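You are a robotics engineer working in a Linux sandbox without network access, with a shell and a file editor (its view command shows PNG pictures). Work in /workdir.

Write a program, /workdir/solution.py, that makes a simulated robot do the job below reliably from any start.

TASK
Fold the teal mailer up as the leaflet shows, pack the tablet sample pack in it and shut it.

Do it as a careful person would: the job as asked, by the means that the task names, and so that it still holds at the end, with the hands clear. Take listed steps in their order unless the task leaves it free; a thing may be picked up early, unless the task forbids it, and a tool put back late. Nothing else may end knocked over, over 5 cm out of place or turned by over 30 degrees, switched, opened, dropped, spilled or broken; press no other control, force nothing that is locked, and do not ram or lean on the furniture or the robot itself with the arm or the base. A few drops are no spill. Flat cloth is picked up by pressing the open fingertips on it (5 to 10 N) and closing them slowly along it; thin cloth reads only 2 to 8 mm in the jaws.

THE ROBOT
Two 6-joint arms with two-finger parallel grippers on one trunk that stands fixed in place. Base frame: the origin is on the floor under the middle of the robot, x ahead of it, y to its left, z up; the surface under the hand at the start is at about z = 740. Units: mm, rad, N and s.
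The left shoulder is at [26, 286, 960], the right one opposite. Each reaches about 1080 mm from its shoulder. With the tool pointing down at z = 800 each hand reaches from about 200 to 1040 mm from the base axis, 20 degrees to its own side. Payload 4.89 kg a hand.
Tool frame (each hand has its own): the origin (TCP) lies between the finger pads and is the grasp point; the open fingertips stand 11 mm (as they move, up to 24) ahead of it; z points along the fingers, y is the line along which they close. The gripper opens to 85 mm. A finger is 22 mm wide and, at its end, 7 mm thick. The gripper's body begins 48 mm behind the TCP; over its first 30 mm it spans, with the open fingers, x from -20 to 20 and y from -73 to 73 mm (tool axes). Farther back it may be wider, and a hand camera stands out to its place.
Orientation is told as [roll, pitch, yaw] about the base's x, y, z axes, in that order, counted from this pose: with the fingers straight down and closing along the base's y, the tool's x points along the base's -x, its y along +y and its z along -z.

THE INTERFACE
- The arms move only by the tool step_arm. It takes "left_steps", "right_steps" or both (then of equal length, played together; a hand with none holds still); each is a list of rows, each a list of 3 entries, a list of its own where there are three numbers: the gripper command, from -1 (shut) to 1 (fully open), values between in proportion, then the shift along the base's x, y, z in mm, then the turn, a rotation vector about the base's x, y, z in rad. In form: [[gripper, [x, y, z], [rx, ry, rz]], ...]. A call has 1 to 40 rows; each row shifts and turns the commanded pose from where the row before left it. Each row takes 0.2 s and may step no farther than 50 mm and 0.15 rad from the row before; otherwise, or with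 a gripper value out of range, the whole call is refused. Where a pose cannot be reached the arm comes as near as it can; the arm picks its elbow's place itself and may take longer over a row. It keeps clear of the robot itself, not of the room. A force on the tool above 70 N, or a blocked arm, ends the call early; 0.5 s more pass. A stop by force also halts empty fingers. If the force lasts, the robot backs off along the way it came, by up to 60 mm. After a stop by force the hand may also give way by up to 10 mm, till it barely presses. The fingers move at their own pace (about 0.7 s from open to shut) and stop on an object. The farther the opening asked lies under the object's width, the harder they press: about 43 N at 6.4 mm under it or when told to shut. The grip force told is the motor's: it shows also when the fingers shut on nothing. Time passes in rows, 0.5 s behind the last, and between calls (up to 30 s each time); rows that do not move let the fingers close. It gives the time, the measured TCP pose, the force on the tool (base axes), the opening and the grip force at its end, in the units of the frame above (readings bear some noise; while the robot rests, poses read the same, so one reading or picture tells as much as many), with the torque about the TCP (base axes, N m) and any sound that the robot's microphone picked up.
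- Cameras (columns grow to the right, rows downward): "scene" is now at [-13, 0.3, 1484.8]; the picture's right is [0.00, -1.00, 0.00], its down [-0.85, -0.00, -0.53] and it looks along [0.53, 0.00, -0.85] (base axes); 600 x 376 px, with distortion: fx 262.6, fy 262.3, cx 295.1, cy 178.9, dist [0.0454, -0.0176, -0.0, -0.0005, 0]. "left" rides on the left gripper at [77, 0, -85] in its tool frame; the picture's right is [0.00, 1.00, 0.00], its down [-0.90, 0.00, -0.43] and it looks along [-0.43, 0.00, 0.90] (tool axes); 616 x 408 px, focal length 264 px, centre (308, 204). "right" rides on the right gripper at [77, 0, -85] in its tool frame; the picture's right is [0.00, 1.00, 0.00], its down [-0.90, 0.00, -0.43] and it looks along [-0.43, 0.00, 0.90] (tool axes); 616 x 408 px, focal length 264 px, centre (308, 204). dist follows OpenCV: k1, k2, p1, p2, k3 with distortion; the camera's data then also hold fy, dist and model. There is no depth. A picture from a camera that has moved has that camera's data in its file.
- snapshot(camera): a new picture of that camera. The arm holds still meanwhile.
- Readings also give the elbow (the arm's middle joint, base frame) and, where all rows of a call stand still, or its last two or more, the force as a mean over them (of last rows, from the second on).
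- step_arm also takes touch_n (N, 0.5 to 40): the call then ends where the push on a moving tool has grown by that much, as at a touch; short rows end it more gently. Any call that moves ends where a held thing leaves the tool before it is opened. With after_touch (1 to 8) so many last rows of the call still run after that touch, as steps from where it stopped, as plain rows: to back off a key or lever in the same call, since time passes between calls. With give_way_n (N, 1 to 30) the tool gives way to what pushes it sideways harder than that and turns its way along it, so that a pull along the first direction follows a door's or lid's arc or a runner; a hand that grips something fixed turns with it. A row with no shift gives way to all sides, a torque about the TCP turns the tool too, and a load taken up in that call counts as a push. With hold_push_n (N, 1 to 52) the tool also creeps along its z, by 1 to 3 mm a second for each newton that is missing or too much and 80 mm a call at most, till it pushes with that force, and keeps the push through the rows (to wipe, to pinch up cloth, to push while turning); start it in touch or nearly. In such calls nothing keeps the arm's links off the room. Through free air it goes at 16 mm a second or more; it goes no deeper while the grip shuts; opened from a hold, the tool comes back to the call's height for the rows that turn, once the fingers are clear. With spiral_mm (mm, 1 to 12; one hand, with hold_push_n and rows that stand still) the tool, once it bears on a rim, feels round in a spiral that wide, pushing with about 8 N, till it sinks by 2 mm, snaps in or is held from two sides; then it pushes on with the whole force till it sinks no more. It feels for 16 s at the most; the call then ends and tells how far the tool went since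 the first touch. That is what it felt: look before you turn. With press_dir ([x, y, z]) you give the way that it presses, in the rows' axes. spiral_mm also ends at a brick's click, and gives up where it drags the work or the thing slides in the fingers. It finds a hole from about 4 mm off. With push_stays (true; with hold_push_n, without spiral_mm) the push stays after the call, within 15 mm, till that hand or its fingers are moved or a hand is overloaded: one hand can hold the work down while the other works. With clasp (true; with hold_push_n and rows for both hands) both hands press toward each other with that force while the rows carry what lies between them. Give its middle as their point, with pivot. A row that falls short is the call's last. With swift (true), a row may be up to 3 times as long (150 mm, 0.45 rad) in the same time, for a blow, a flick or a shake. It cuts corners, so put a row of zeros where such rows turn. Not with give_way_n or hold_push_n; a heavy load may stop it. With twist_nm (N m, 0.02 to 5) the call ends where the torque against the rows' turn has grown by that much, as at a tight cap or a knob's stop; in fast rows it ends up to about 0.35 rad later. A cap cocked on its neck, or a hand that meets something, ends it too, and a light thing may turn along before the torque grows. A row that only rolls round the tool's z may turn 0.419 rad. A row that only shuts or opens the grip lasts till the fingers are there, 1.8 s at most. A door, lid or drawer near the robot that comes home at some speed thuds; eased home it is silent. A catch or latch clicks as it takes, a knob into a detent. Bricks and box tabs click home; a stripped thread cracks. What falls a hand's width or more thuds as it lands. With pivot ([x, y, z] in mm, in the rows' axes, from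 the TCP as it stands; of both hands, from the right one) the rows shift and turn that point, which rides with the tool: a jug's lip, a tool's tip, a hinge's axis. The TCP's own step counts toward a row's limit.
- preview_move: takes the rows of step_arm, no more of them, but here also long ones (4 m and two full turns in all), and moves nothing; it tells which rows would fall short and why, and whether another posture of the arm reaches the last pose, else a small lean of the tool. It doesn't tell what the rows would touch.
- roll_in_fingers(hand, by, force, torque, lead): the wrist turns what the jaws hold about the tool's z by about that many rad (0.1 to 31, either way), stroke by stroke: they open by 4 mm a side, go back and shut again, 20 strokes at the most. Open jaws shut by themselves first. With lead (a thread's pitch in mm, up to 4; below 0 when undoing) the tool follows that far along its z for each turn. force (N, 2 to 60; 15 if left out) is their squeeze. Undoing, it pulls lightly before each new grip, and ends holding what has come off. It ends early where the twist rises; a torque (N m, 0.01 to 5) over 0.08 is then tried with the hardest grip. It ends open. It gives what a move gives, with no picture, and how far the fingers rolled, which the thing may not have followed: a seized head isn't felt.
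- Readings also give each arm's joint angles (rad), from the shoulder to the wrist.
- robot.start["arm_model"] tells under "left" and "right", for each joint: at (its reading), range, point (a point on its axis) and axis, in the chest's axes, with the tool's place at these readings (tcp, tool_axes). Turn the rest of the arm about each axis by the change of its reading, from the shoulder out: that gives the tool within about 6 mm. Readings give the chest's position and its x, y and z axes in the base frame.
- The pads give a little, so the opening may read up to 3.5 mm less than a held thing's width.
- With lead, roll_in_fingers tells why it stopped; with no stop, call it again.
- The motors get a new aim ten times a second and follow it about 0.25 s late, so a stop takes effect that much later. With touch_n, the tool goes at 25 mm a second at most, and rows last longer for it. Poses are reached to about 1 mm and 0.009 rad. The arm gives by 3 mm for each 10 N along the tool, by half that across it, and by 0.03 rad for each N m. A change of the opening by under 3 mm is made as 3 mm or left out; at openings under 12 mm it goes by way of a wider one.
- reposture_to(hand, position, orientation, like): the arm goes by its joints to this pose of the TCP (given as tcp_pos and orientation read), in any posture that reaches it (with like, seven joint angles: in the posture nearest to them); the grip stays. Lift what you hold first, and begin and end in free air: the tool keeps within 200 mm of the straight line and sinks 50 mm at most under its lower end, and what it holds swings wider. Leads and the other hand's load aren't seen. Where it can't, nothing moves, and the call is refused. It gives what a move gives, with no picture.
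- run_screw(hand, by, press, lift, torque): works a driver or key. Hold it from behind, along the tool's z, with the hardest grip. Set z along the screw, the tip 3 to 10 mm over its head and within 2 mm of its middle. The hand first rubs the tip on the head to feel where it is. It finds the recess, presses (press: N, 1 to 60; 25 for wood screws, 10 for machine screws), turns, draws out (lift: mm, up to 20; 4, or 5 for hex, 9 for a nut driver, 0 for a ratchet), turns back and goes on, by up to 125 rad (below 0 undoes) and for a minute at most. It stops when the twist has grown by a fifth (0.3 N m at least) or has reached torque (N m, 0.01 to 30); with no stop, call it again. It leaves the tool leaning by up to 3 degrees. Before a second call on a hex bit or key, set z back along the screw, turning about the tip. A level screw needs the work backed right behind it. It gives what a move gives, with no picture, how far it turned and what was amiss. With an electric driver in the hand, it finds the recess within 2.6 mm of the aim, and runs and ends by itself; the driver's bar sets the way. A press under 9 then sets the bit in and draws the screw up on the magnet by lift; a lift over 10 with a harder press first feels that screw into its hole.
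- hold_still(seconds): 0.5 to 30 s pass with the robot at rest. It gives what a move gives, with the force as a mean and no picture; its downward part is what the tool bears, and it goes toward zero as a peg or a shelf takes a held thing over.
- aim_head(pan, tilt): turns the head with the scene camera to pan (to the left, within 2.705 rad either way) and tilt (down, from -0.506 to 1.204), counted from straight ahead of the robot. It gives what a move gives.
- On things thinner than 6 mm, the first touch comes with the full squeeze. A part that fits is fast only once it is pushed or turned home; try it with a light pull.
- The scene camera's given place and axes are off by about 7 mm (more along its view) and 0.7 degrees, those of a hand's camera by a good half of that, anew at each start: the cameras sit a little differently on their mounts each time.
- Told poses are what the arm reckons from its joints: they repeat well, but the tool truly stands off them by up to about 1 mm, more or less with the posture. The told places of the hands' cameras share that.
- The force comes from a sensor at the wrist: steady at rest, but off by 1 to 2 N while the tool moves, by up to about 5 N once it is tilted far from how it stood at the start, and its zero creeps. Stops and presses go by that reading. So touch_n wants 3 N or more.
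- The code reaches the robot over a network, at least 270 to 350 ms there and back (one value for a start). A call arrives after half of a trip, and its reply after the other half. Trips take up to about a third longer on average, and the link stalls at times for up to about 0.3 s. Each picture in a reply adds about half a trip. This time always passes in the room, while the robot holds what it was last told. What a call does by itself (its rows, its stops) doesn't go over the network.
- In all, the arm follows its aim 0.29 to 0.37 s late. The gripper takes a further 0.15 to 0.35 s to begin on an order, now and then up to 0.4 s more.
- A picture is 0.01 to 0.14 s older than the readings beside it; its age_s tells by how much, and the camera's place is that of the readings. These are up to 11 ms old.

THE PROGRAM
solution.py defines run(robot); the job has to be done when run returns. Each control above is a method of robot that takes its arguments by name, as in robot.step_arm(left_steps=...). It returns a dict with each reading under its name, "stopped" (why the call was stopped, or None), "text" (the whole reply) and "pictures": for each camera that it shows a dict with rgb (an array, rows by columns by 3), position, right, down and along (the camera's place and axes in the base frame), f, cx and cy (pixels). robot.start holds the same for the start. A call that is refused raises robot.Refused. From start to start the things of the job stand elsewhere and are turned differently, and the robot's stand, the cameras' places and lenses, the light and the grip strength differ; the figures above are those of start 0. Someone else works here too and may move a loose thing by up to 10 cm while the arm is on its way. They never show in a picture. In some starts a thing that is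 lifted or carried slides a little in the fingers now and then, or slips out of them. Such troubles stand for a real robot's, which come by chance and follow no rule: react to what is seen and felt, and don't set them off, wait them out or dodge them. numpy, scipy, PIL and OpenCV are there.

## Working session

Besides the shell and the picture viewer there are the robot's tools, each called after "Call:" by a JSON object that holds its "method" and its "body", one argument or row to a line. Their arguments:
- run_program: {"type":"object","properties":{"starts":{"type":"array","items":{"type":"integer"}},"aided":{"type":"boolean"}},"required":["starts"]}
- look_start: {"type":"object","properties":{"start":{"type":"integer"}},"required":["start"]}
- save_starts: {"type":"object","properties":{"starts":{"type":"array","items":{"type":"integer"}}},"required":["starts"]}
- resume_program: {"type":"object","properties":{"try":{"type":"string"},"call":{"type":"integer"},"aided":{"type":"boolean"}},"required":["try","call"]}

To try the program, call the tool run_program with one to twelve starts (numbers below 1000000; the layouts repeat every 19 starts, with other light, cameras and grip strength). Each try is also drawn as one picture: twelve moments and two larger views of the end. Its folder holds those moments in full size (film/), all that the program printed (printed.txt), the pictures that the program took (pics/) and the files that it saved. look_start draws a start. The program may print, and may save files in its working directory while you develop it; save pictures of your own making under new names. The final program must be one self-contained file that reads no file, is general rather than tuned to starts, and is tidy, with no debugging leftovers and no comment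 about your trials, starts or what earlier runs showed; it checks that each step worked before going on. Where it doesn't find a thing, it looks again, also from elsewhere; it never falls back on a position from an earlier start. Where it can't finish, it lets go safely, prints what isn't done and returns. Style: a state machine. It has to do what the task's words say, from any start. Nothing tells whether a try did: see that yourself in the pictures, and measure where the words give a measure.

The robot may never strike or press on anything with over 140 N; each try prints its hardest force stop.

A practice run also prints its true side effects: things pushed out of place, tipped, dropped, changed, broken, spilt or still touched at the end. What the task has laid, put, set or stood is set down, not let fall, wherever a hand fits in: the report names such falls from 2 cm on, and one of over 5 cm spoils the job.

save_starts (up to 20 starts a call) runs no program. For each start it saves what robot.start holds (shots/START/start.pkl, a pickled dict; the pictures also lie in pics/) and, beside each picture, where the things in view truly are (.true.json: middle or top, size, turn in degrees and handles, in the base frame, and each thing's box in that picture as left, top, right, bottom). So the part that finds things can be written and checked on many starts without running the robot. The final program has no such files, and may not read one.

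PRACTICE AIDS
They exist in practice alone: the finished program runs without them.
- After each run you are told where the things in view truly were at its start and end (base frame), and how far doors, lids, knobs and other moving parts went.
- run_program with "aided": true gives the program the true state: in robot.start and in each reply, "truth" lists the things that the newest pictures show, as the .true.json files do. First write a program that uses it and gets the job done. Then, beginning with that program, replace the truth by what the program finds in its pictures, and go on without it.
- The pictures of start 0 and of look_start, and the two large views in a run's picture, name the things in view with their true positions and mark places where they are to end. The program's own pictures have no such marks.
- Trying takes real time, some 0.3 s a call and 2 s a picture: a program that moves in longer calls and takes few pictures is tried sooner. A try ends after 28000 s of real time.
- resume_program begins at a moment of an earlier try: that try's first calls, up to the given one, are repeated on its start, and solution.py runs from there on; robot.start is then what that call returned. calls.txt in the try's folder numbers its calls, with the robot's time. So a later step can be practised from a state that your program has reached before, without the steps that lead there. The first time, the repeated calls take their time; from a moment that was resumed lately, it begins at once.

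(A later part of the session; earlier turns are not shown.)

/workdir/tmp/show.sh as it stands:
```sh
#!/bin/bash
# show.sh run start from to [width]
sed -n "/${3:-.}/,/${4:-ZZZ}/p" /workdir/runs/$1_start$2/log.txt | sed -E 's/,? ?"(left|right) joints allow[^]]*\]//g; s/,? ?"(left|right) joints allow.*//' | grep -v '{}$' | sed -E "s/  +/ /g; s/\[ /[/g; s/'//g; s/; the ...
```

Call:
{"method": "run_program", "body": {
  "starts": [1,3,4,9,10,12],
  "aided": true
}}

```text
start 1: the program ran to its end; ended at 557 s after 239 calls; force stops 0; side effects: none; picture: runs/029_start1/film.png
truly, at the start (base frame, mm): teal mailer middle [445.0, -94.0, 741.0], turned 177.0 degrees; tablet sample pack middle [346.0, 159.0, 754.0], turned 46.0 degrees; teal mailer inside top [445.0, -98.0, 743.0], turned 177.0 degrees; teal mailer left lid wing middle [539.0, -266.0, 741.0], turned to 0.0 degrees (shut 90.0, open 0.0); teal mailer tuck flap middle [434.0, -339.0, 741.0], turned to -0.0 degrees (shut 90.0, open 0.0); teal mailer lid middle [437.0, -260.0, 741.0], turned to -0.0 degrees (shut 90.0, open 0.0); teal mailer left back ear middle [556.0, -181.0, 741.0], turned to 0.0 degrees (shut 90.0, open 0.0); teal mailer back wall middle [441.0, -178.0, 741.0], turned to -0.0 degrees (shut 90.0, open 0.0); yellow plug middle [420.0, -444.0, 747.0], turned 0.0 degrees; teal mailer right lid wing middle [335.0, -257.0, 741.0], turned to 0.0 degrees (shut 90.0, open 0.0); green plug middle [340.0, -444.0, 747.0], turned 0.0 degrees; teal mailer left outer wall middle [566.0, -99.0, 741.0], turned to -0.0 degrees (shut 90.0, open 0.0); red plug middle [380.0, -488.0, 747.0], turned 0.0 degrees; teal mailer left wall top middle [597.0, -100.0, 741.0],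 turned to 0.0 degrees (shut 90.0, open 0.0); teal mailer left inner wall middle [627.0, -102.0, 741.0], turned to 0.0 degrees (shut 90.0, open 0.0); teal mailer right back ear middle [327.0, -171.0, 741.0], turned to 0.0 degrees (shut 90.0, open 0.0)
truly, at the end (base frame, mm): teal mailer left wall top middle [460.0, 139.0, 796.0], turned to 92.7 degrees (shut 90.0, open 0.0); teal mailer right wall top middle [455.0, -42.0, 796.0], turned to 92.4 degrees (shut 90.0, open 0.0); teal mailer left outer wall middle [460.0, 142.0, 769.0], turned to 89.5 degrees (shut 90.0, open 0.0); teal mailer right outer wall middle [455.0, -45.0, 769.0], turned to 89.5 degrees (shut 90.0, open 0.0); teal mailer left lid wing middle [460.0, 130.0, 774.0], turned to 91.6 degrees (shut 90.0, open 0.0); teal mailer left inner wall middle [460.0, 135.0, 769.0], turned to 86.6 degrees (shut 90.0, open 0.0); teal mailer right inner wall middle [455.0, -38.0, 769.0], turned to 86.9 degrees (shut 90.0, open 0.0); teal mailer right lid wing middle [456.0, -32.0, 774.0], turned to 94.4 degrees (shut 90.0, open 0.0); teal mailer lid middle [458.0, 49.0, 794.0], turned to 91.1 degrees (shut 90.0, open 0.0); teal mailer tuck flap middle [404.0, 50.0, 768.0], turned to 88.4 degrees (shut 90.0, open 0.0); teal mailer front wall middle [401.0, 50.0, 769.0], turned to 89.2 degrees (shut 90.0, open 0.0); teal mailer back wall middle [514.0, 47.0, 769.0], turned to 91.2 degrees (shut 90.0, open 0.0); yellow plug middle [420.0, -444.0, 747.0], turned 0.0 degrees; green plug middle [340.0, -444.0, 747.0], turned 0.0 degrees; red plug middle [380.0, -488.0, 747.0], turned 0.0 degrees; blue plug middle [300.0, -488.0, 747.0], turned 0.0 degrees
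truly, parts that move: teal mailer left lid wing turns from 90 (shut) to 0 (open) degrees: 0 at the start, 0 to 159.4 on the way, 91.6 at the end; teal mailer tuck flap turns from 90 (shut) to 0 (open) degrees: -0 at the start, -0 to 118.3 on the way, 88.4 at the end; teal mailer lid turns from 90 (shut) to 0 (open) degrees: -0 at the start, -17.7 to 91.1 on the way, 91.1 at the end; teal mailer left back ear turns from 90 (shut) to 0 (open) degrees: 0 at the start, -58.9 to 153.6 on the way, 89.4 at the end; teal mailer back wall turns from 90 (shut) to 0 (open) degrees: -0 at the start, -0 to 156.4 on the way, 91.2 at the end; teal mailer right lid wing turns from 90 (shut) to 0 (open) degrees: 0 at the start, 0 to 163.6 on the way, 94.4 at the end; teal mailer left outer wall turns from 90 (shut) to 0 (open) degrees: -0 at the start, -0 to 90.5 on the way, 89.5 at the end; teal mailer left wall top turns from 90 (shut) to 0 (open) degrees: 0 at the start, -0.6 to 99.2 on the way, 92.7 at the end
The mailer is folded, packed and shut.

start 3: the program did not end by itself; ended at 15421 s after 13841 calls; force stops 0; side effects: post front is still touched; picture: runs/029_start3/film.png
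truly, at the start (base frame, mm): teal mailer middle [708.0, -123.0, 741.0], turned -41.0 degrees; tablet sample pack middle [656.0, 158.0, 754.0], turned -104.0 degrees; teal mailer inside top [710.0, -120.0, 743.0], turned -41.0 degrees; teal mailer front wall middle [652.0, -186.0, 741.0], turned to 0.0 degrees (shut 90.0, open 0.0); teal mailer left inner wall middle [571.0, -3.0, 741.0], turned to 0.0 degrees (shut 90.0, open 0.0); teal mailer left back ear middle [676.0, 15.0, 741.0], turned to 0.0 degrees (shut 90.0, open 0.0); teal mailer left lid wing middle [742.0, 70.0, 741.0], turned to 0.0 degrees (shut 90.0, open 0.0); teal mailer right front ear middle [739.0, -261.0, 741.0], turned to -0.0 degrees (shut 90.0, open 0.0); teal mailer left wall top middle [594.0, -23.0, 741.0], turned to 0.0 degrees (shut 90.0, open 0.0); teal mailer left front ear middle [567.0, -109.0, 741.0], turned to -0.0 degrees (shut 90.0, open 0.0); teal mailer left outer wall middle [617.0, -43.0, 741.0], turned to -0.0 degrees (shut 90.0, open 0.0); mailer leaflet middle [906.0, 225.0, 873.0], turned -38.0 degrees; teal mailer right outer wall middle [799.0, -203.0, 741.0], turned to -0.0 degrees (shut 90.0, open 0.0); teal mailer right wall top middle [822.0, -224.0, 741.0], turned to 0.0 degrees (shut 90.0, open 0.0); teal mailer lid middle [818.0, 2.0, 741.0], turned to -0.0 degrees (shut 90.0, open 0.0)
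truly, at the end (base frame, mm): teal mailer middle [551.0, -30.0, 745.0], turned -43.0 degrees; tablet sample pack middle [571.0, 245.0, 754.0], turned -134.0 degrees; teal mailer inside top [554.0, -27.0, 747.0], turned -43.0 degrees; teal mailer front wall middle [512.0, -71.0, 777.0], turned to 85.9 degrees (shut 90.0, open 0.0); teal mailer right front ear middle [598.0, -118.0, 776.0], turned to 79.8 degrees (shut 90.0, open 0.0); teal mailer right back ear middle [645.0, -68.0, 771.0], turned to 79.5 degrees (shut 90.0, open 0.0); teal mailer right outer wall middle [639.0, -113.0, 746.0], turned to 0.0 degrees (shut 90.0, open 0.0); teal mailer back wall middle [592.0, 14.0, 769.0], turned to 85.2 degrees (shut 90.0, open 0.0); teal mailer left front ear middle [460.0, 11.0, 776.0], turned to 79.8 degrees (shut 90.0, open 0.0); teal mailer left inner wall middle [418.0, 95.0, 745.0], turned to -0.1 degrees (shut 90.0, open 0.0); teal mailer lid middle [601.0, 23.0, 850.0], turned to -0.1 degrees (shut 90.0, open 0.0); teal mailer left wall top middle [440.0, 74.0, 745.0], turned to -0.1 degrees (shut 90.0, open 0.0); teal mailer right lid wing middle [676.0, -46.0, 851.0], turned to -0.0 degrees (shut 90.0, open 0.0); teal mailer left lid wing middle [527.0, 93.0, 851.0], turned to -0.0 degrees (shut 90.0, open 0.0); teal mailer left back ear middle [506.0, 62.0, 771.0], turned to 76.8 degrees (shut 90.0, open 0.0); teal mailer right inner wall middle [684.0, -155.0, 745.0], turned to -0.1 degrees (shut 90.0, open 0.0)
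truly, parts that move: teal mailer front wall turns from 90 (shut) to 0 (open) degrees: 0 at the start, 0 to 143.5 on the way, 85.9 at the end; teal mailer left inner wall turns from 90 (shut) to 0 (open) degrees: 0 at the start, -0.1 to 0 on the way, -0.1 at the end; teal mailer left back ear turns from 90 (shut) to 0 (open) degrees: 0 at the start, -63.3 to 147.2 on the way, 76.8 at the end; teal mailer left lid wing turns from 90 (shut) to 0 (open) degrees: 0 at the start, 0 to 0.3 on the way, -0 at the end; teal mailer right front ear turns from 90 (shut) to 0 (open) degrees: -0 at the start, -19.9 to 152.3 on the way, 79.8 at the end; teal mailer left wall top turns from 90 (shut) to 0 (open) degrees: 0 at the start, -0.1 to 0 on the way, -0.1 at the end; teal mailer left front ear turns from 90 (shut) to 0 (open) degrees: -0 at the start, -19.9 to 152.1 on the way, 79.8 at the end; teal mailer left outer wall turns from 90 (shut) to 0 (open) degrees: -0 at the start, -0.5 to 0.7 on the way, -0.5 at the end
Step 'front_wall': the front wall's edge slips off the pad.

start 4: the program did not end by itself; ended at 13407 s after 11450 calls; force stops 0; side effects: post front is still touched; picture: runs/029_start4/film.png
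truly, at the start (base frame, mm): teal mailer middle [410.0, -225.0, 741.0], turned 20.0 degrees; tablet sample pack middle [315.0, 179.0, 754.0], turned -128.0 degrees; teal mailer inside top [409.0, -221.0, 743.0], turned 20.0 degrees; yellow plug middle [370.0, -494.0, 747.0], turned 0.0 degrees; teal mailer front wall middle [439.0, -304.0, 741.0], turned to 0.0 degrees (shut 90.0, open 0.0); red plug middle [330.0, -538.0, 747.0], turned 0.0 degrees; teal mailer left front ear middle [331.0, -342.0, 741.0], turned to -0.0 degrees (shut 90.0, open 0.0); green plug middle [290.0, -494.0, 747.0], turned 0.0 degrees; teal mailer right front ear middle [547.0, -264.0, 741.0], turned to -0.0 degrees (shut 90.0, open 0.0); mailer leaflet middle [759.0, -104.0, 873.0], turned -84.0 degrees; teal mailer right lid wing middle [449.0, -33.0, 741.0], turned to 0.0 degrees (shut 90.0, open 0.0); teal mailer right back ear middle [490.0, -108.0, 741.0], turned to 0.0 degrees (shut 90.0, open 0.0); teal mailer left outer wall middle [297.0, -267.0, 741.0], turned to -0.0 degrees (shut 90.0, open 0.0); teal mailer right outer wall middle [524.0, -184.0, 741.0], turned to -0.0 degrees (shut 90.0, open 0.0); teal mailer left wall top middle [268.0, -277.0, 741.0], turned to 0.0 degrees (shut 90.0, open 0.0); teal mailer right inner wall middle [582.0, -163.0, 741.0], turned to 0.0 degrees (shut 90.0, open 0.0)
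truly, at the end (base frame, mm): teal mailer middle [475.0, -4.0, 742.0], turned -80.0 degrees; tablet sample pack middle [266.0, 160.0, 754.0], turned -126.0 degrees; teal mailer inside top [479.0, -3.0, 743.0], turned -80.0 degrees; teal mailer front wall middle [420.0, -14.0, 769.0], turned to 89.7 degrees (shut 90.0, open 0.0); teal mailer right front ear middle [461.0, -102.0, 768.0], turned to 80.2 degrees (shut 90.0, open 0.0); teal mailer left front ear middle [395.0, 98.0, 768.0], turned to -9.4 degrees (shut 90.0, open 0.0); teal mailer right back ear middle [527.0, -90.0, 771.0], turned to 80.7 degrees (shut 90.0, open 0.0); teal mailer right outer wall middle [497.0, -123.0, 742.0], turned to 0.0 degrees (shut 90.0, open 0.0); teal mailer left inner wall middle [442.0, 175.0, 742.0], turned to -0.0 degrees (shut 90.0, open 0.0); teal mailer back wall middle [534.0, 7.0, 769.0], turned to 82.4 degrees (shut 90.0, open 0.0); teal mailer left wall top middle [448.0, 146.0, 742.0], turned to -0.1 degrees (shut 90.0, open 0.0); teal mailer left outer wall middle [453.0, 115.0, 742.0], turned to 0.1 degrees (shut 90.0, open 0.0); teal mailer lid middle [545.0, 9.0, 850.0], turned to -0.1 degrees (shut 90.0, open 0.0); teal mailer left back ear middle [493.0, 95.0, 771.0], turned to 80.2 degrees (shut 90.0, open 0.0); teal mailer right lid wing middle [564.0, -91.0, 852.0], turned to -0.0 degrees (shut 90.0, open 0.0); teal mailer right inner wall middle [508.0, -183.0, 742.0], turned to -0.0 degrees (shut 90.0, open 0.0)
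truly, parts that move: teal mailer front wall turns from 90 (shut) to 0 (open) degrees: 0 at the start, 0 to 145.5 on the way, 89.7 at the end; teal mailer left front ear turns from 90 (shut) to 0 (open) degrees: -0 at the start, -25.5 to -0 on the way, -9.4 at the end; teal mailer right front ear turns from 90 (shut) to 0 (open) degrees: -0 at the start, -25.5 to 152.3 on the way, 80.2 at the end; teal mailer right lid wing turns from 90 (shut) to 0 (open) degrees: 0 at the start, 0 to 0 on the way, -0 at the end; teal mailer right back ear turns from 90 (shut) to 0 (open) degrees: 0 at the start, -60 to 153.1 on the way, 80.7 at the end; teal mailer left outer wall turns from 90 (shut) to 0 (open) degrees: -0 at the start, -0 to 4.4 on the way, 0.1 at the end; teal mailer right outer wall turns from 90 (shut) to 0 (open) degrees: -0 at the start, -0 to 0.3 on the way, 0 at the end; teal mailer left wall top turns from 90 (shut) to 0 (open) degrees: 0 at the start, -0.5 to 2 on the way, -0.1 at the end

start 9: the program ran to its end; ended at 551 s after 236 calls; force stops 0; side effects: none; picture: runs/029_start9/film.png
truly, at the start (base frame, mm): teal mailer middle [416.0, -155.0, 741.0], turned -73.0 degrees; tablet sample pack middle [496.0, 113.0, 754.0], turned 18.0 degrees; teal mailer inside top [420.0, -154.0, 743.0], turned -73.0 degrees; teal mailer right inner wall middle [468.0, -329.0, 741.0], turned to 0.0 degrees (shut 90.0, open 0.0); teal mailer right wall top middle [459.0, -300.0, 741.0], turned to 0.0 degrees (shut 90.0, open 0.0); teal mailer right back ear middle [528.0, -241.0, 741.0], turned to 0.0 degrees (shut 90.0, open 0.0); teal mailer right outer wall middle [451.0, -271.0, 741.0], turned to -0.0 degrees (shut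 90.0, open 0.0); yellow plug middle [420.0, -444.0, 747.0], turned 0.0 degrees; teal mailer right lid wing middle [606.0, -204.0, 741.0], turned to 0.0 degrees (shut 90.0, open 0.0); teal mailer right front ear middle [370.0, -288.0, 741.0], turned to -0.0 degrees (shut 90.0, open 0.0); red plug middle [380.0, -488.0, 747.0], turned 0.0 degrees; green plug middle [340.0, -444.0, 747.0], turned 0.0 degrees; teal mailer left lid wing middle [547.0, -9.0, 741.0], turned to 0.0 degrees (shut 90.0, open 0.0); teal mailer back wall middle [496.0, -131.0, 741.0], turned to -0.0 degrees (shut 90.0, open 0.0); teal mailer left back ear middle [462.0, -21.0, 741.0], turned to 0.0 degrees (shut 90.0, open 0.0); teal mailer lid middle [575.0, -107.0, 741.0], turned to -0.0 degrees (shut 90.0, open 0.0)
truly, at the end (base frame, mm): teal mailer left wall top middle [465.0, 139.0, 797.0], turned to 80.5 degrees (shut 90.0, open 0.0); teal mailer right wall top middle [479.0, -40.0, 797.0], turned to 80.7 degrees (shut 90.0, open 0.0); teal mailer left outer wall middle [465.0, 143.0, 769.0], turned to 89.6 degrees (shut 90.0, open 0.0); teal mailer right outer wall middle [479.0, -44.0, 769.0], turned to 89.6 degrees (shut 90.0, open 0.0); teal mailer left inner wall middle [466.0, 136.0, 771.0], turned to 98.7 degrees (shut 90.0, open 0.0); teal mailer right inner wall middle [479.0, -37.0, 771.0], turned to 98.5 degrees (shut 90.0, open 0.0); teal mailer right lid wing middle [478.0, -31.0, 774.0], turned to 94.5 degrees (shut 90.0, open 0.0); teal mailer left lid wing middle [466.0, 129.0, 774.0], turned to 96.4 degrees (shut 90.0, open 0.0); teal mailer lid middle [473.0, 50.0, 794.0], turned to 91.2 degrees (shut 90.0, open 0.0); teal mailer front wall middle [415.0, 45.0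, 769.0], turned to 89.2 degrees (shut 90.0, open 0.0); teal mailer tuck flap middle [418.0, 45.0, 768.0], turned to 88.3 degrees (shut 90.0, open 0.0); teal mailer back wall middle [528.0, 54.0, 769.0], turned to 91.2 degrees (shut 90.0, open 0.0); mailer leaflet middle [783.0, -103.0, 873.0], turned -78.0 degrees; yellow plug middle [420.0, -444.0, 747.0], turned 0.0 degrees; green plug middle [340.0, -444.0, 747.0], turned 0.0 degrees; red plug middle [380.0, -488.0, 747.0], turned 0.0 degrees
truly, parts that move: teal mailer right inner wall turns from 90 (shut) to 0 (open) degrees: 0 at the start, 0 to 107.1 on the way, 98.5 at the end; teal mailer right wall top turns from 90 (shut) to 0 (open) degrees: 0 at the start, 0 to 98.1 on the way, 80.7 at the end; teal mailer right back ear turns from 90 (shut) to 0 (open) degrees: 0 at the start, -58.9 to 150.9 on the way, 89.5 at the end; teal mailer right outer wall turns from 90 (shut) to 0 (open) degrees: -0 at the start, -0 to 90.5 on the way, 89.6 at the end; teal mailer right lid wing turns from 90 (shut) to 0 (open) degrees: 0 at the start, 0 to 163.6 on the way, 94.5 at the end; teal mailer right front ear turns from 90 (shut) to 0 (open) degrees: -0 at the start, -14.8 to 152.6 on the way, 89.5 at the end; teal mailer left lid wing turns from 90 (shut) to 0 (open) degrees: 0 at the start, 0 to 166.9 on the way, 96.4 at the end; teal mailer back wall turns from 90 (shut) to 0 (open) degrees: -0 at the start, -0.1 to 156.4 on the way, 91.2 at the end
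The mailer is folded, packed and shut.

start 10: the program ran to its end; ended at 575 s after 260 calls; force stops 0; side effects: none; picture: runs/029_start10/film.png
truly, at the start (base frame, mm): teal mailer middle [399.0, -222.0, 741.0], turned -79.0 degrees; tablet sample pack middle [402.0, 102.0, 754.0], turned 131.0 degrees; teal mailer inside top [403.0, -221.0, 743.0], turned -79.0 degrees; teal mailer right inner wall middle [434.0, -401.0, 741.0], turned to 0.0 degrees (shut 90.0, open 0.0); teal mailer right back ear middle [503.0, -319.0, 741.0], turned to 0.0 degrees (shut 90.0, open 0.0); teal mailer right wall top middle [429.0, -371.0, 741.0], turned to 0.0 degrees (shut 90.0, open 0.0); teal mailer right outer wall middle [423.0, -341.0, 741.0], turned to -0.0 degrees (shut 90.0, open 0.0); teal mailer right lid wing middle [583.0, -290.0, 741.0], turned to 0.0 degrees (shut 90.0, open 0.0); yellow plug middle [470.0, -544.0, 747.0], turned 0.0 degrees; teal mailer right front ear middle [340.0, -351.0, 741.0], turned to -0.0 degrees (shut 90.0, open 0.0); green plug middle [390.0, -544.0, 747.0], turned 0.0 degrees; teal mailer back wall middle [482.0, -206.0, 741.0], turned to -0.0 degrees (shut 90.0, open 0.0); red plug middle [430.0, -588.0, 747.0], turned 0.0 degrees; teal mailer lid middle [563.0, -190.0, 741.0], turned to -0.0 degrees (shut 90.0, open 0.0); blue plug middle [350.0, -588.0, 747.0], turned 0.0 degrees; teal mailer front wall middle [317.0, -238.0, 741.0], turned to 0.0 degrees (shut 90.0, open 0.0)
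truly, at the end (base frame, mm): teal mailer left wall top middle [459.0, 3.0, 796.0], turned to 92.6 degrees (shut 90.0, open 0.0); teal mailer right wall top middle [465.0, -177.0, 796.0], turned to 93.2 degrees (shut 90.0, open 0.0); teal mailer left outer wall middle [459.0, 6.0, 769.0], turned to 89.5 degrees (shut 90.0, open 0.0); teal mailer right outer wall middle [465.0, -181.0, 769.0], turned to 89.5 degrees (shut 90.0, open 0.0); teal mailer left inner wall middle [459.0, -1.0, 769.0], turned to 86.7 degrees (shut 90.0, open 0.0); teal mailer left lid wing middle [459.0, -7.0, 775.0], turned to 95.9 degrees (shut 90.0, open 0.0); teal mailer right lid wing middle [464.0, -168.0, 775.0], turned to 93.3 degrees (shut 90.0, open 0.0); teal mailer right inner wall middle [464.0, -174.0, 769.0], turned to 86.0 degrees (shut 90.0, open 0.0); teal mailer lid middle [462.0, -87.0, 795.0], turned to 90.5 degrees (shut 90.0, open 0.0); teal mailer tuck flap middle [408.0, -89.0, 769.0], turned to 89.1 degrees (shut 90.0, open 0.0); teal mailer front wall middle [405.0, -89.0, 769.0], turned to 89.2 degrees (shut 90.0, open 0.0); teal mailer back wall middle [518.0, -85.0, 769.0], turned to 91.2 degrees (shut 90.0, open 0.0); yellow plug middle [470.0, -544.0, 747.0], turned 0.0 degrees; green plug middle [390.0, -544.0, 747.0], turned 0.0 degrees; red plug middle [430.0, -588.0, 747.0], turned 0.0 degrees; blue plug middle [350.0, -588.0, 747.0], turned 0.0 degrees
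truly, parts that move: teal mailer right inner wall turns from 90 (shut) to 0 (open) degrees: 0 at the start, 0 to 109.5 on the way, 86 at the end; teal mailer right back ear turns from 90 (shut) to 0 (open) degrees: 0 at the start, -55.1 to 148.2 on the way, 89.5 at the end; teal mailer right wall top turns from 90 (shut) to 0 (open) degrees: 0 at the start, 0 to 98.2 on the way, 93.2 at the end; teal mailer right outer wall turns from 90 (shut) to 0 (open) degrees: -0 at the start, -0 to 90.5 on the way, 89.5 at the end; teal mailer right lid wing turns from 90 (shut) to 0 (open) degrees: 0 at the start, 0 to 161.9 on the way, 93.3 at the end; teal mailer right front ear turns from 90 (shut) to 0 (open) degrees: -0 at the start, -13.9 to 152.1 on the way, 89.5 at the end; teal mailer back wall turns from 90 (shut) to 0 (open) degrees: -0 at the start, -0.1 to 155.3 on the way, 91.2 at the end; teal mailer lid turns from 90 (shut) to 0 (open) degrees: -0 at the start, -17.6 to 90.5 on the way, 90.5 at the end
The mailer is folded, packed and shut.

start 12: the program ran to its end; ended at 573 s after 245 calls; force stops 0; side effects: none; picture: runs/029_start12/film.png
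truly, at the start (base frame, mm): teal mailer middle [592.0, -79.0, 741.0], turned -7.0 degrees; tablet sample pack middle [735.0, 254.0, 754.0], turned 100.0 degrees; teal mailer inside top [593.0, -75.0, 743.0], turned -7.0 degrees; teal mailer front wall middle [582.0, -162.0, 741.0], turned to 0.0 degrees (shut 90.0, open 0.0); teal mailer right front ear middle [696.0, -175.0, 741.0], turned to -0.0 degrees (shut 90.0, open 0.0); teal mailer left front ear middle [469.0, -147.0, 741.0], turned to -0.0 degrees (shut 90.0, open 0.0); teal mailer right outer wall middle [713.0, -93.0, 741.0], turned to -0.0 degrees (shut 90.0, open 0.0); yellow plug middle [520.0, -394.0, 747.0], turned 0.0 degrees; teal mailer tuck flap middle [622.0, 164.0, 741.0], turned to -0.0 degrees (shut 90.0, open 0.0); teal mailer right wall top middle [743.0, -97.0, 741.0], turned to 0.0 degrees (shut 90.0, open 0.0); teal mailer right inner wall middle [773.0, -101.0, 741.0], turned to 0.0 degrees (shut 90.0, open 0.0); teal mailer left outer wall middle [472.0, -65.0, 741.0], turned to -0.0 degrees (shut 90.0, open 0.0); green plug middle [440.0, -394.0, 747.0], turned 0.0 degrees; red plug middle [480.0, -438.0, 747.0], turned 0.0 degrees; teal mailer back wall middle [602.0, 5.0, 741.0], turned to -0.0 degrees (shut 90.0, open 0.0); teal mailer left wall top middle [442.0, -61.0, 741.0], turned to 0.0 degrees (shut 90.0, open 0.0)
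truly, at the end (base frame, mm): teal mailer left wall top middle [484.0, 142.0, 797.0], turned to 79.9 degrees (shut 90.0, open 0.0); teal mailer right wall top middle [498.0, -38.0, 796.0], turned to 92.9 degrees (shut 90.0, open 0.0); teal mailer left outer wall middle [484.0, 145.0, 769.0], turned to 89.6 degrees (shut 90.0, open 0.0); teal mailer right outer wall middle [498.0, -42.0, 769.0], turned to 89.5 degrees (shut 90.0, open 0.0); teal mailer left inner wall middle [485.0, 138.0, 771.0], turned to 99.2 degrees (shut 90.0, open 0.0); teal mailer left lid wing middle [485.0, 131.0, 774.0], turned to 96.1 degrees (shut 90.0, open 0.0); teal mailer right inner wall middle [497.0, -35.0, 769.0], turned to 86.3 degrees (shut 90.0, open 0.0); teal mailer right lid wing middle [497.0, -28.0, 774.0], turned to 95.3 degrees (shut 90.0, open 0.0); teal mailer lid middle [491.0, 52.0, 794.0], turned to 91.1 degrees (shut 90.0, open 0.0); teal mailer front wall middle [434.0, 47.0, 769.0], turned to 89.2 degrees (shut 90.0, open 0.0); teal mailer tuck flap middle [437.0, 48.0, 768.0], turned to 88.4 degrees (shut 90.0, open 0.0); teal mailer back wall middle [547.0, 56.0, 769.0], turned to 91.2 degrees (shut 90.0, open 0.0); yellow plug middle [520.0, -394.0, 747.0], turned 0.0 degrees; green plug middle [440.0, -394.0, 747.0], turned 0.0 degrees; red plug middle [480.0, -438.0, 747.0], turned 0.0 degrees; blue plug middle [400.0, -438.0, 747.0], turned 0.0 degrees
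truly, parts that move: teal mailer front wall turns from 90 (shut) to 0 (open) degrees: 0 at the start, 0 to 143.4 on the way, 89.2 at the end; teal mailer right front ear turns from 90 (shut) to 0 (open) degrees: -0 at the start, -19.6 to 155.8 on the way, 89.5 at the end; teal mailer left front ear turns from 90 (shut) to 0 (open) degrees: -0 at the start, -19.6 to 152.7 on the way, 89.5 at the end; teal mailer right outer wall turns from 90 (shut) to 0 (open) degrees: -0 at the start, -0 to 90.5 on the way, 89.5 at the end; teal mailer tuck flap turns from 90 (shut) to 0 (open) degrees: -0 at the start, -0 to 117.6 on the way, 88.4 at the end; teal mailer right wall top turns from 90 (shut) to 0 (open) degrees: 0 at the start, 0 to 99.3 on the way, 92.9 at the end; teal mailer right inner wall turns from 90 (shut) to 0 (open) degrees: 0 at the start, 0 to 106.4 on the way, 86.3 at the end; teal mailer left outer wall turns from 90 (shut) to 0 (open) degrees: -0 at the start, -0 to 90.5 on the way, 89.6 at the end
The mailer is folded, packed and shut.
```

```bash
cd /workdir && ls runs/029_start3 | head -40; for s in 3 4; do echo == $s; wc -l runs/029_start$s/log.txt; tmp/show.sh 029 $s . ZZZ 220 | head -110 | tail -60; done
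```

```text
at0.pkl
at10.pkl
at118.pkl
at131.pkl
at150.pkl
at169.pkl
at179.pkl
at23.pkl
at55.pkl
at88.pkl
at99.pkl
calls.txt
film
film.png
log.txt
looks.pkl
pics
printed.txt
solution.py
texts.txt
== 3
113 runs/029_start3/log.txt
140.9 creased l[-7,-5,30] w0 r[0,0,0] w40 [0 1 1] 0 0 
146.2 table l[-5,-4,29] w0 r[-3,-4,14] w41 [0 1 1] 0 0 
148.5 edge l[-5,-4,29] w0 r[-1,-23,12] w43 [0 1 1] 0 0 
148.5 0.0 4.4 l[-5,-4,29] w0 r[-1,-23,12] w43 [0 1 1] 0 0 
151.6 creased l[-6,-5,30] w0 r[0,0,-1] w40 [0 1 1] 0 0 
156.9 table l[-5,-4,28] w0 r[-4,-4,15] w41 [1 0 1] 0 0 
159.8 edge l[-5,-4,29] w0 r[-1,-4,10] w41 [1 0 1] 0 0 
159.8 -0.2 -1.5 l[-5,-4,29] w0 r[-1,-4,10] w41 [1 0 1] 0 0 
162.9 creased l[-3,3,27] w0 r[1,-17,6] w42 [1 5 1] 0 0 F=36
164.8 let go l[-3,3,28] w0 r[0,0,0] w40 [1 5 1] 0 0 F=13
170.3 over l[-2,3,27] w0 r[-2,-6,12] w0 [2 5 1] 0 0 F=141 Lfe=-13 Rfe=-13
176.1 held l[-2,3,27] w0 r[-1,-4,10] w0 [2 5 1] 0 0 F=144 Lfe=-20 Rfe=-20
179.9 front up l[-1,-3,1] w0 r[-1,0,-1] w0 [1 5 2] 0 0 F=84 Lfe=-7 Rfe=-7
 see 1 [-0.5 -0.6] -0.3 766 13 
185.0 =park_pack #88 l[0,-1,0] w0 r[0,-1,-1] w0 [-1 -1 2] 0 0 F=84 Rfe=-7
 pack True 1.92 [3.8 0. 14. ] -1.5
185.0 margin 17 15 [570. 245. 740.] l[0,-1,0] w0 r[0,-1,-1] w0 [-1 -1 2] 0 0 F=84 Rfe=-7
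185.0 =turn_blank #88 l[0,-1,0] w0 r[0,-1,-1] w0 [-1 -1 2] 0 0 F=84 Rfe=-7
 see 1 [0. 0.4] -0.1 507 32 
198.6 gripped l[0,-1,0] w3 r[0,-1,-1] w0 [0 -1 2] 0 0 F=90 Lfe=-7 Rfe=-7
200.8 carried l[0,-1,0] w3 r[0,-1,0] w0 [-1 -1 2] 0 0 F=89 Lfe=-7 Rfe=-7
 see 1 [-1. 0.1] -0.7 301 26 F 83/89 Rfe -3/-7
203.7 =back_wall #99 l[0,0,0] w3 r[0,-1,0] w0 [-1 0 2] -1 1 F=89 Lfe=-7 Rfe=-7
203.7 =back_crease #99 l[0,0,0] w3 r[0,-1,0] w0 [-1 0 2] -1 1 F=89 Lfe=-7 Rfe=-7
 see 1 [0.8 0.2] -0.7 324 42 Rfe -1/-7
221.0 gripped l[-1,-1,0] w0 r[0,0,0] w3 [1 -1 2] 0 0 F=90 Lfe=-7 Rfe=-7
 see 2 [1.2 -0.7] -0.3 285 43 Rfe -1/-7
229.2 tilted l[-4,-1,1] w60 r[0,0,0] w3 [3 -1 21] 1 9 F=90 Lfe=-7 Rfe=-7 Rbe=3 Ro=4 Rt=2 Ri=2
237.4 under l[-3,0,0] w60 r[-8,-7,43] w0 [6 2 1] -1 0 F=84 B=3 lid=2 Lfe=-7 Rfe=-8
240.9 raised l[-4,1,1] w60 r[-7,-6,42] w0 [6 2 1] -1 0 F=84 B=74 lid=11 Lfe=-7 Rfe=-8
 see 1 [-1.1 -0.7] -0.9 342 44 Rfe -1/-8
245.5 =back_wall #118 l[-2,-1,1] w60 r[-8,-7,43] w0 [-1 -1 1] -1 0 F=84 B=32 Lfe=-7 Rfe=-8
 see 1 [-0.9 -0.4] 0.3 421 39 Rfe -2/-8
259.5 hold l[0,-2,1] w0 r[-11,-5,38] w72 [0 0 2] 0 0 F=84 B=31 Rfe=-8
267.4 over l[-7,13,26] w0 r[-7,-4,36] w72 [0 -1 1] 0 0 F=84 B=145 Lbe=-16 Rfe=-8 Rbe=-16
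276.1 held l[-2,3,11] w0 r[-8,-4,36] w72 [0 -1 1] 0 0 F=78 B=158 lid=-4 Lbe=-63 Rfe=-8 Rbe=-63
279.1 back up l[-1,-4,2] w0 r[-8,-4,38] w72 [0 -1 2] 0 0 F=78 B=94 Lbe=-32 Rfe=-8 Rbe=-32
 #127 280.5 {stopped: stopped in row 3 (right hand): the held thing left the tool, stopped in row 3 (right hand): the held thing left the tool; the commanded pose is now the measured one}
 see 1 [0.5 -0.5] -0.3 541 76 Lfe -2/-7 Rfe -2/-8
285.9 =back_wall #131 l[-1,0,1] w0 r[0,-1,0] w0 [1 0 1] 0 0 Lfe=-7 Lbe=-32 Rfe=-8 Rbe=-32
285.9 =ears right #131 l[-1,0,1] w0 r[0,-1,0] w0 [1 0 1] 0 0 Lfe=-7 Lbe=-32 Rfe=-8 Rbe=-32
 see 2 [-0.7 0. ] -0.2 353 78 F 90/78 Lfe -2/-7 Rfe -2/-8
300.6 gripped l[-1,0,0] w3 r[0,-1,0] w0 [-2 0 2] 0 0 F=90 B=91 Lfe=-7 Lbe=-31 Rfe=-8
302.5 carried l[1,0,0] w3 r[0,-1,0] w0 [-2 1 2] 0 1 F=89 B=91 Lfe=-7 Lbe=-31 Rfe=-8
 see 1 [-1.3 -0.2] -0.2 321 29 Lfe -2/-7 Rfe -2/-8
314.5 ear l[-1,0,16] w3 r[1,-3,0] w0 [-1 1 2] 0 0 F=90 B=84 Lfe=-7 Lbe=-31 Rfe=-7 Rbe=152
324.1 ear l[-1,0,12] w3 r[2,-1,0] w0 [-1 1 2] 0 0 F=90 B=84 Lfe=-7 Lbe=-31 Rfe=152 Rbe=86
327.6 ears l[1,0,14] w3 r[0,-1,0] w0 [-1 1 2] 0 0 F=90 B=84 Lfe=-7 Lbe=-31 Rfe=87 Rbe=86
 see 1 [-1.1 0.2] -0.3 370 19 Lfe -2/-7
327.6 =ears left #150 l[1,0,14] w3 r[0,-1,0] w0 [-1 0 2] 0 0 F=90 B=84 Lfe=-7 Lbe=-31 Rfe=87 Rbe=86
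 see 2 [1.1 -0.5] -0.3 385 64 F 91/84 Lfe -2/-7
347.8 gripped l[-1,-1,0] w0 r[0,0,0] w3 [1 1 2] 0 0 F=90 B=84 Lfe=-7 Rfe=87 Rbe=86
 see 1 [0.8 -0.5] -0.9 353 34 Lfe -2/-7
359.9 ear l[-2,-2,1] w0 r[0,-2,17] w3 [1 0 2] -1 0 F=90 B=85 Lfe=-7 Lbe=147 Rfe=87 Rbe=86
369.5 ear l[-2,-1,1] w0 r[0,-3,17] w3 [1 0 2] -1 0 F=90 B=85 Lfe=152 Lbe=84 Rfe=87 Rbe=86
373.7 ears l[-1,0,1] w0 r[0,-1,14] w3 [1 0 2] -1 0 F=90 B=85 Lfe=87 Lbe=84 Rfe=87 Rbe=86
 see 1 [0.5 -0.6] -0.9 399 35 Rbe 90/86
373.7 =straighten #169 l[-1,0,1] w0 r[0,-1,14] w3 [1 -1 2] -1 0 F=90 B=85 Lfe=87 Lbe=84 Rfe=87 Rbe=86
 see 1 [1.1 -0.3] -0.0 403 32 
387.8 nudged l[-1,0,2] w0 r[-1,-3,14] w3 [1 0 2] 0 0 F=90 B=92 Lfe=87 Lbe=84 Rfe=86 Rbe=86
== 4
69 runs/029_start4/log.txt
 pack True 1.65 [-0.7 -0.3 14. ] -2.0
 11.8 work right [([320.0, -145.0, 740.0], -80.0), ([475.0, -5.0, 740.0], -80.0)] l[0,0,1] w0 r[0,0,0] w0 [-2 0 1] 0 0 
 11.8 =park_pack #10 l[0,0,1] w0 r[0,0,0] w0 [-2 0 1] 0 0 
 pack True 1.65 [-0.7 -0.3 14. ] -2.0
 11.8 margin -38 15 [265. 160. 740.] l[0,0,1] w0 r[0,0,0] w0 [-2 0 1] 0 0 
 pack True 1.61 [0.1 -0.6 14. ] 0.0
 28.3 picked l[0,1,-1] w52 r[-1,-1,0] w0 [-2 0 1] 0 0 
 see 1 [-2. -0.6] -0.3 664 22 
 37.5 =park_pack #20 l[0,1,0] w0 r[0,-1,0] w0 [-2 -1 1] 0 0 
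 pack True 1.75 [0.1 -0.2 14. ] -1.0
 37.5 margin 15 15 [265. 160. 740.] l[0,1,0] w0 r[0,-1,0] w0 [-2 -1 1] 0 0 
 37.5 =front_wall #20 l[0,1,0] w0 r[0,-1,0] w0 [-2 -1 1] 0 0 
 see 1 [-1.3 -0.5] -0.2 351 48 
 51.9 table l[-1,4,27] w0 r[-1,-1,8] w41 [0 -1 1] 0 0 
 54.1 edge l[-1,5,27] w0 r[0,-9,0] w42 [0 -1 1] 0 0 
 54.1 -0.2 -0.3 l[-1,5,27] w0 r[0,-9,0] w42 [0 -1 1] 0 0 
 57.1 creased l[-1,7,27] w0 r[-1,-14,7] w44 [0 -1 1] 0 0 F=46
 59.0 let go l[-1,7,28] w0 r[-1,0,0] w40 [0 -1 1] 0 0 F=19
 64.6 over l[0,6,27] w0 r[-3,-6,14] w0 [0 -1 1] 0 0 F=143 Lfe=-17 Rfe=-17
 70.4 held l[0,6,27] w0 r[-1,-4,11] w0 [0 -1 1] 0 0 F=146 Lfe=-26 Rfe=-26
 75.1 front up l[1,0,2] w0 r[0,-1,0] w0 [0 -1 2] 0 0 F=85 Lfe=-11 Rfe=-11
 see 1 [-1.4 -1. ] -0.4 637 62 
 78.9 =park_pack #38 l[1,1,1] w0 r[0,0,0] w0 [-1 -1 2] 0 0 F=85 Lfe=-11
 pack True 1.75 [0.4 0.6 14. ] -2.0
 78.9 margin 18 18 [265. 160. 740.] l[1,1,1] w0 r[0,0,0] w0 [-1 -1 2] 0 0 F=85 Lfe=-11
 78.9 =turn_blank #38 l[1,1,1] w0 r[0,0,0] w0 [-1 -1 2] 0 0 F=85 Lfe=-11
 see 1 [-0.7 -0.6] -0.3 479 34 
 93.2 gripped l[0,1,0] w3 r[1,0,0] w0 [-1 -1 2] 0 0 F=90 Lfe=-11 Rfe=-11
 99.7 carried l[-1,0,0] w3 r[-1,1,1] w0 [-1 0 2] 0 0 F=90 Lfe=-11 Rfe=-11
 see 1 [0.3 -1.7] -0.2 306 21 F 85/90
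101.9 =back_wall #49 l[0,0,0] w3 r[1,0,1] w0 [0 -2 2] 0 0 F=90 Lfe=-11 Rfe=-11
101.9 =back_crease #49 l[0,0,0] w3 r[1,0,1] w0 [0 -2 2] 0 0 F=90 Lfe=-11 Rfe=-11
 see 1 [0.2 -1.6] -0.3 313 21 
112.4 tilted l[0,0,0] w3 r[1,2,0] w60 [-3 0 21] 0 9 F=90 Lfe=-10 Lbe=3 Lo=4 Lt=2 Li=2 Rfe=-10
120.7 under l[-5,-2,32] w0 r[1,2,1] w60 [-6 -1 1] 1 0 F=85 B=3 lid=2 Lfe=-10 Rfe=-10
124.2 raised l[-5,-2,32] w0 r[1,3,2] w60 [-5 -1 1] 1 0 F=85 B=73 lid=11 Lfe=-10 Rfe=-10
 see 1 [0.4 -1.8] 0.1 314 38 
127.9 =back_wall #61 l[-5,-2,32] w0 r[0,1,1] w60 [0 -2 1] 0 0 F=85 B=31 Lfe=-10 Rfe=-10
 see 2 [0.3 -1.3] 0.2 386 125 
142.2 hold l[-1,-2,32] w77 r[1,-1,0] w0 [0 -1 2] 0 0 F=85 B=31 Lfe=-10
149.8 over l[-1,-2,32] w77 r[1,6,31] w0 [0 -1 1] 0 0 F=85 B=144 Lfe=-10 Lbe=-13 Rbe=-13
158.7 held l[-1,-2,32] w77 r[1,1,12] w0 [0 -1 1] -1 0 F=81 B=157 lid=-3 Lfe=-10 Lbe=-60 Rbe=-60
161.7 back up l[-1,-3,32] w77 r[2,-2,0] w0 [0 -1 2] -1 0 F=81 B=93 Lfe=-10 Lbe=-30 Rbe=-30
 #70 163.2 {stopped: stopped in row 3 (left hand): the held thing left the tool, stopped in row 3 (left hand): the held thing left the tool; the commanded pose is now the measured one}
 see 1 [0.5 -0.8] -0.9 538 70 
167.7 =back_wall #74 l[0,0,2] w0 r[0,1,0] w0 [1 -1 2] -1 0 Lfe=-10 Lbe=-30 Rfe=-10 Rbe=-30
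167.7 =ears right #74 l[0,0,2] w0 r[0,1,0] w0 [1 -1 2] -1 0 Lfe=-10 Lbe=-30 Rfe=-10 Rbe=-30
 see 1 [0.3 -0.5] -0.8 354 42 
180.8 gripped l[-1,-1,2] w3 r[0,0,0] w0 [1 0 1] 0 0 F=90 B=91 Lfe=-10 Lbe=-30 Rfe=-10
183.3 carried l[-1,0,1] w3 r[1,0,1] w0 [-1 1 2] 0 1 F=89 B=90 Lfe=-10 Lbe=-30 Rfe=-10
 see 1 [0.6 -1.1] -0.4 344 34 
195.3 ear l[-3,-2,16] w3 r[1,0,1] w0 [1 -1 2] 0 0 F=90 B=86 Lfe=-10 Lbe=-30 Rfe=-10 Rbe=153
205.9 ear l[-2,-1,16] w3 r[1,2,0] w0 [1 0 2] 0 0 F=90 B=86 Lfe=-10 Lbe=-30 Rfe=152 Rbe=87
209.5 ears l[-1,-1,15] w3 r[1,1,0] w0 [1 0 2] 0 0 F=90 B=86 Lfe=-10 Lbe=-30 Rfe=87 Rbe=87
 see 1 [0.2 -0.5] -0.4 382 36 
209.5 =ears left #93 l[-1,-1,15] w3 r[1,1,0] w0 [0 -1 2] 0 0 F=90 B=86 Lfe=-10 Lbe=-30 Rfe=87 Rbe=87
 see 2 [1.2 0.3] -0.1 447 70 F 92/85 Rbe 92/87
229.6 gripped l[0,1,1] w0 r[0,0,-1] w3 [1 0 2] 0 0 F=90 B=85 Lfe=-10 Rfe=86 Rbe=87
 see 2 [1.6 -1.4] -0.8 344 53 
243.4 ear l[-1,1,2] w0 r[1,-3,15] w3 [2 -1 1] -1 0 F=90 B=85 Lfe=-10 Lbe=152 Rfe=86 Rbe=87
```

```bash
cd /workdir && for s in 3 4; do echo == $s; grep -n '^#' runs/029_start$s/texts.txt | wc -l; done; echo; awk '/^#18[2-9] /{p=1} /^#190 /{exit} p' runs/029_start3/texts.txt | cut -c1-700 | head -120
```

```text
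== 3
13840
== 4
11449

#182 snapshot taken
#183 snapshot taken
#184 step_arm t: 400.1
left_tcp_pos: [371.2, 131.2, 868.5]
left_orientation: [-0.726, 0.002, 0.813]
left_contact_force: [-1.5, 0.5, 1.6]
left_ft_torque: [0.02, 0.01, 0.01]
left_gripper_width: 0.0
left_grip_force: 35.3
left_joint angles: [0.208, 0.202, 0.0, 2.78, 3.63, 1.215, 1.141]
left_elbow: [142.0, 394.9, 1375.9]
left hand out of reach, approached as far as the arm can: row 3 (row 3: the arm would meet the robot's body; short by 27.0 mm and 0.14 rad)
right_tcp_pos: [537.2, -95.0, 796.6]
right_orientation: [-0.002, -0.103, 2.386]
right_contact_force: [-0.2, 0.4, -0.3]
right_ft_torque: [-0.08, -0.05, 0.03]
right_gripper_width: 2.8
right_grip_force: 39.4
right_joint angles: [0.325, 0.501, 0.0, 1.904, 2.36, 1.48, -2.063]
right_elbow: [250.9, -347.9, 1333.1]
left joints allow a turn about the tool's z of: [4.189, -1.745]
right joints allow a turn about the tool's z of: [5.061, -0.873]
chest position: [0.0, 0.1, 959.9]
chest axes: [[1.0, -0.0001, 0.0], [0.0001, 1.0, 0.0], [0.0, 0.0, 1.0]]
head pan, tilt: [0.054, 0.853]
#185 step_arm t: 401.1
left_tcp_pos: [371.1, 131.1, 868.5]
left_orientation: [-0.726, 0.004, 0.811]
left_contact_force: [-1.6, 0.6, 1.6]
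left_ft_torque: [0.03, 0.01, 0.01]
left_gripper_width: 0.0
left_grip_force: 35.0
left_joint angles: [0.208, 0.202, 0.0, 2.78, 3.63, 1.215, 1.141]
left_elbow: [142.0, 394.9, 1375.9]
left hand out of reach, approached as far as the arm can: row 1 (row 1: the arm would meet the robot's body; short by 27.0 mm and 0.07 rad)
right_tcp_pos: [537.3, -95.0, 796.6]
right_orientation: [-0.002, -0.101, 2.386]
right_contact_force: [-0.4, 0.0, -0.5]
right_ft_torque: [-0.05, -0.08, 0.0]
right_gripper_width: 2.8
right_grip_force: 39.1
right_joint angles: [0.325, 0.501, 0.0, 1.904, 2.36, 1.48, -2.063]
right_elbow: [250.9, -347.9, 1333.1]
left joints allow a turn about the tool's z of: [4.189, -1.745]
right joints allow a turn about the tool's z of: [5.061, -0.873]
chest position: [0.0, 0.1, 959.9]
chest axes: [[1.0, 0.0, 0.0], [0.0, 1.0, 0.0], [0.0, 0.0, 1.0]]
head pan, tilt: [0.054, 0.853]
#186 step_arm t: 402.3
left_tcp_pos: [371.1, 131.1, 868.5]
left_orientation: [-0.726, 0.004, 0.811]
left_contact_force: [-1.9, 0.5, 1.5]
left_ft_torque: [0.02, -0.03, 0.03]
left_gripper_width: 0.0
left_grip_force: 35.2
left_joint angles: [0.208, 0.202, 0.0, 2.78, 3.63, 1.215, 1.141]
left_elbow: [142.0, 394.9, 1375.9]
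left hand out of reach, approached as far as the arm can: row 1 (row 1: the arm would meet the robot's body; short by 27.0 mm and 0.07 rad)
right_tcp_pos: [537.4, -95.0, 796.6]
right_orientation: [-0.002, -0.101, 2.386]
right_contact_force: [-0.5, -0.1, -0.4]
right_ft_torque: [-0.04, -0.08, 0.0]
right_gripper_width: 2.8
right_grip_force: 39.0
right_joint angles: [0.325, 0.501, 0.0, 1.904, 2.36, 1.48, -2.063]
right_elbow: [250.9, -347.9, 1333.1]
left joints allow a turn about the tool's z of: [4.189, -1.745]
right joints allow a turn about the tool's z of: [5.061, -0.873]
chest position: [0.0, 0.1, 959.9]
chest axes: [[1.0, 0.0, 0.0], [0.0, 1.0, 0.0], [0.0, 0.0, 1.0]]
head pan, tilt: [0.054, 0.853]
#187 step_arm t: 403.4
left_tcp_pos: [371.1, 131.1, 868.5]
left_orientation: [-0.726, 0.004, 0.811]
left_contact_force: [-1.7, 0.3, 1.5]
left_ft_torque: [0.05, -0.01, 0.04]
left_gripper_width: 0.0
left_grip_force: 35.2
left_joint angles: [0.208, 0.202, 0.0, 2.78, 3.63, 1.215, 1.141]
left_elbow: [142.0, 394.9, 1375.9]
left hand out of reach, approached as far as the arm can: row 1 (row 1: the arm would meet the robot's body; short by 27.0 mm and 0.07 rad)
right_tcp_pos: [537.4, -95.0, 796.6]
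right_orientation: [-0.002, -0.101, 2.386]
right_contact_force: [-0.6, 0.0, -0.4]
right_ft_torque: [-0.06, -0.11, -0.01]
right_gripper_width: 2.8
right_grip_force: 38.8
right_joint angles: [0.325, 0.501, 0.0, 1.904, 2.36, 1.48, -2.063]
right_elbow: [250.9, -347.9, 1333.1]
left joints allow a turn about the tool's z of: [4.189, -1.745]
right joints allow a turn about the tool's z of: [5.061, -0.873]
chest position: [0.0, 0.1, 959.9]
chest axes: [[1.0, 0.0, 0.0], [0.0, 1.0, 0.0], [0.0, 0.0, 1.0]]
head pan, tilt: [0.054, 0.853]
#188 step_arm t: 404.5
left_tcp_pos: [371.1, 131.1, 868.5]
left_orientation: [-0.726, 0.004, 0.811]
left_contact_force: [-1.6, 0.5, 1.4]
left_ft_torque: [0.02, -0.01, 0.01]
left_gripper_width: 0.0
left_grip_force: 35.2
left_joint angles: [0.208, 0.202, 0.0, 2.78, 3.63, 1.215, 1.141]
left_elbow: [142.0, 394.9, 1375.9]
left hand out of reach, approached as far as the arm can: row 1 (row 1: the arm would meet the robot's body; short by 27.0 mm and 0.07 rad)
right_tcp_pos: [537.4, -95.0, 796.6]
right_orientation: [-0.002, -0.101, 2.386]
right_contact_force: [-0.3, 0.1, -0.3]
right_ft_torque: [-0.07, -0.07, 0.0]
right_gripper_width: 2.8
right_grip_force: 38.6
right_joint angles: [0.325, 0.501, 0.0, 1.904, 2.36, 1.48, -2.063]
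right_elbow: [250.9, -347.9, 1333.1]
left joints allow a turn about the tool's z of: [4.189, -1.745]
right joints allow a turn about the tool's z of: [5.061, -0.873]
chest position: [0.0, 0.1, 959.9]
chest axes: [[1.0, 0.0, 0.0], [0.0, 1.0, 0.0], [0.0, 0.0, 1.0]]
head pan, tilt: [0.054, 0.853]
#189 step_arm t: 405.6
left_tcp_pos: [371.1, 131.1, 868.5]
left_orientation: [-0.726, 0.004, 0.811]
```

```bash
cd /workdir && sed -n 178,192p runs/029_start3/calls.txt | cut -c1-400; echo ...; tail -3 runs/029_start3/calls.txt | cut -c1-400; echo; sed -n 104,116p runs/029_start4/calls.txt | cut -c1-400; tail -8 runs/029_start3/log.txt | cut -c1-300;  tail -4 runs/029_start4/log.txt | cut -c1-300; du -sh runs/029_start3 runs/029_start4
```

```text
178 393.5 s snapshot
179 393.9 s snapshot
180 396.4 s step_arm
181 396.7 s snapshot
182 397.1 s snapshot
183 397.6 s snapshot
184 400.1 s step_arm
185 401.1 s step_arm
186 402.3 s step_arm
187 403.4 s step_arm
188 404.5 s step_arm
189 405.6 s step_arm
190 406.7 s step_arm
191 407.8 s step_arm
192 408.9 s step_arm
...
13839 15419.0 s step_arm
13840 15420.1 s step_arm
13841 15421.1 s step_arm

104 232.5 s snapshot
105 243.4 s step_arm
106 245.3 s step_arm
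107 247.0 s step_arm
108 248.1 s step_arm
109 249.3 s step_arm
110 250.4 s step_arm
111 251.6 s step_arm
112 252.7 s step_arm
113 253.9 s step_arm
114 255.0 s step_arm
115 256.1 s step_arm
116 257.3 s step_arm
373.7 ears      l[-1,0,1] w0 r[0,-1,14] w3 [1 0 2] -1 0 F=90 B=85 Lfe=87 Lbe=84 Rfe=87 Rbe=86
      see 1 [ 0.5 -0.6] -0.9 399 35 Rbe 90/86
373.7 =straighten #169 l[-1,0,1] w0 r[0,-1,14] w3 [ 1 -1  2] -1 0 F=90 B=85 Lfe=87 Lbe=84 Rfe=87 Rbe=86
      see 1 [ 1.1 -0.3] -0.0 403 32 
387.8 nudged    l[-1,0,2] w0 r[-1,-3,14] w3 [1 0 2] 0 0 F=90 B=92 Lfe=87 Lbe=84 Rfe=86 Rbe=86
      see 1 [ 1.1 -1.1] -0.5 386 40 Rbe 91/86
392.7 =side left #179 l[-1,-1,1] w0 r[-2,-3,13] w3 [ 1 -1  2] 0 0 F=90 B=92 Lfe=86 Lbe=84 Rfe=86 Rbe=86
      see 1 [ 1.  -0.2] -0.7 391 35 
      see 2 [1.2 0.3] -0.1 447 70 F 92/85 Rbe 92/87
229.6 gripped   l[0,1,1] w0 r[0,0,-1] w3 [1 0 2] 0 0 F=90 B=85 Lfe=-10 Rfe=86 Rbe=87
      see 2 [ 1.6 -1.4] -0.8 344 53 
243.4 ear       l[-1,1,2] w0 r[1,-3,15] w3 [ 2 -1  1] -1 0 F=90 B=85 Lfe=-10 Lbe=152 Rfe=86 Rbe=87
49M	runs/029_start3
36M	runs/029_start4
```

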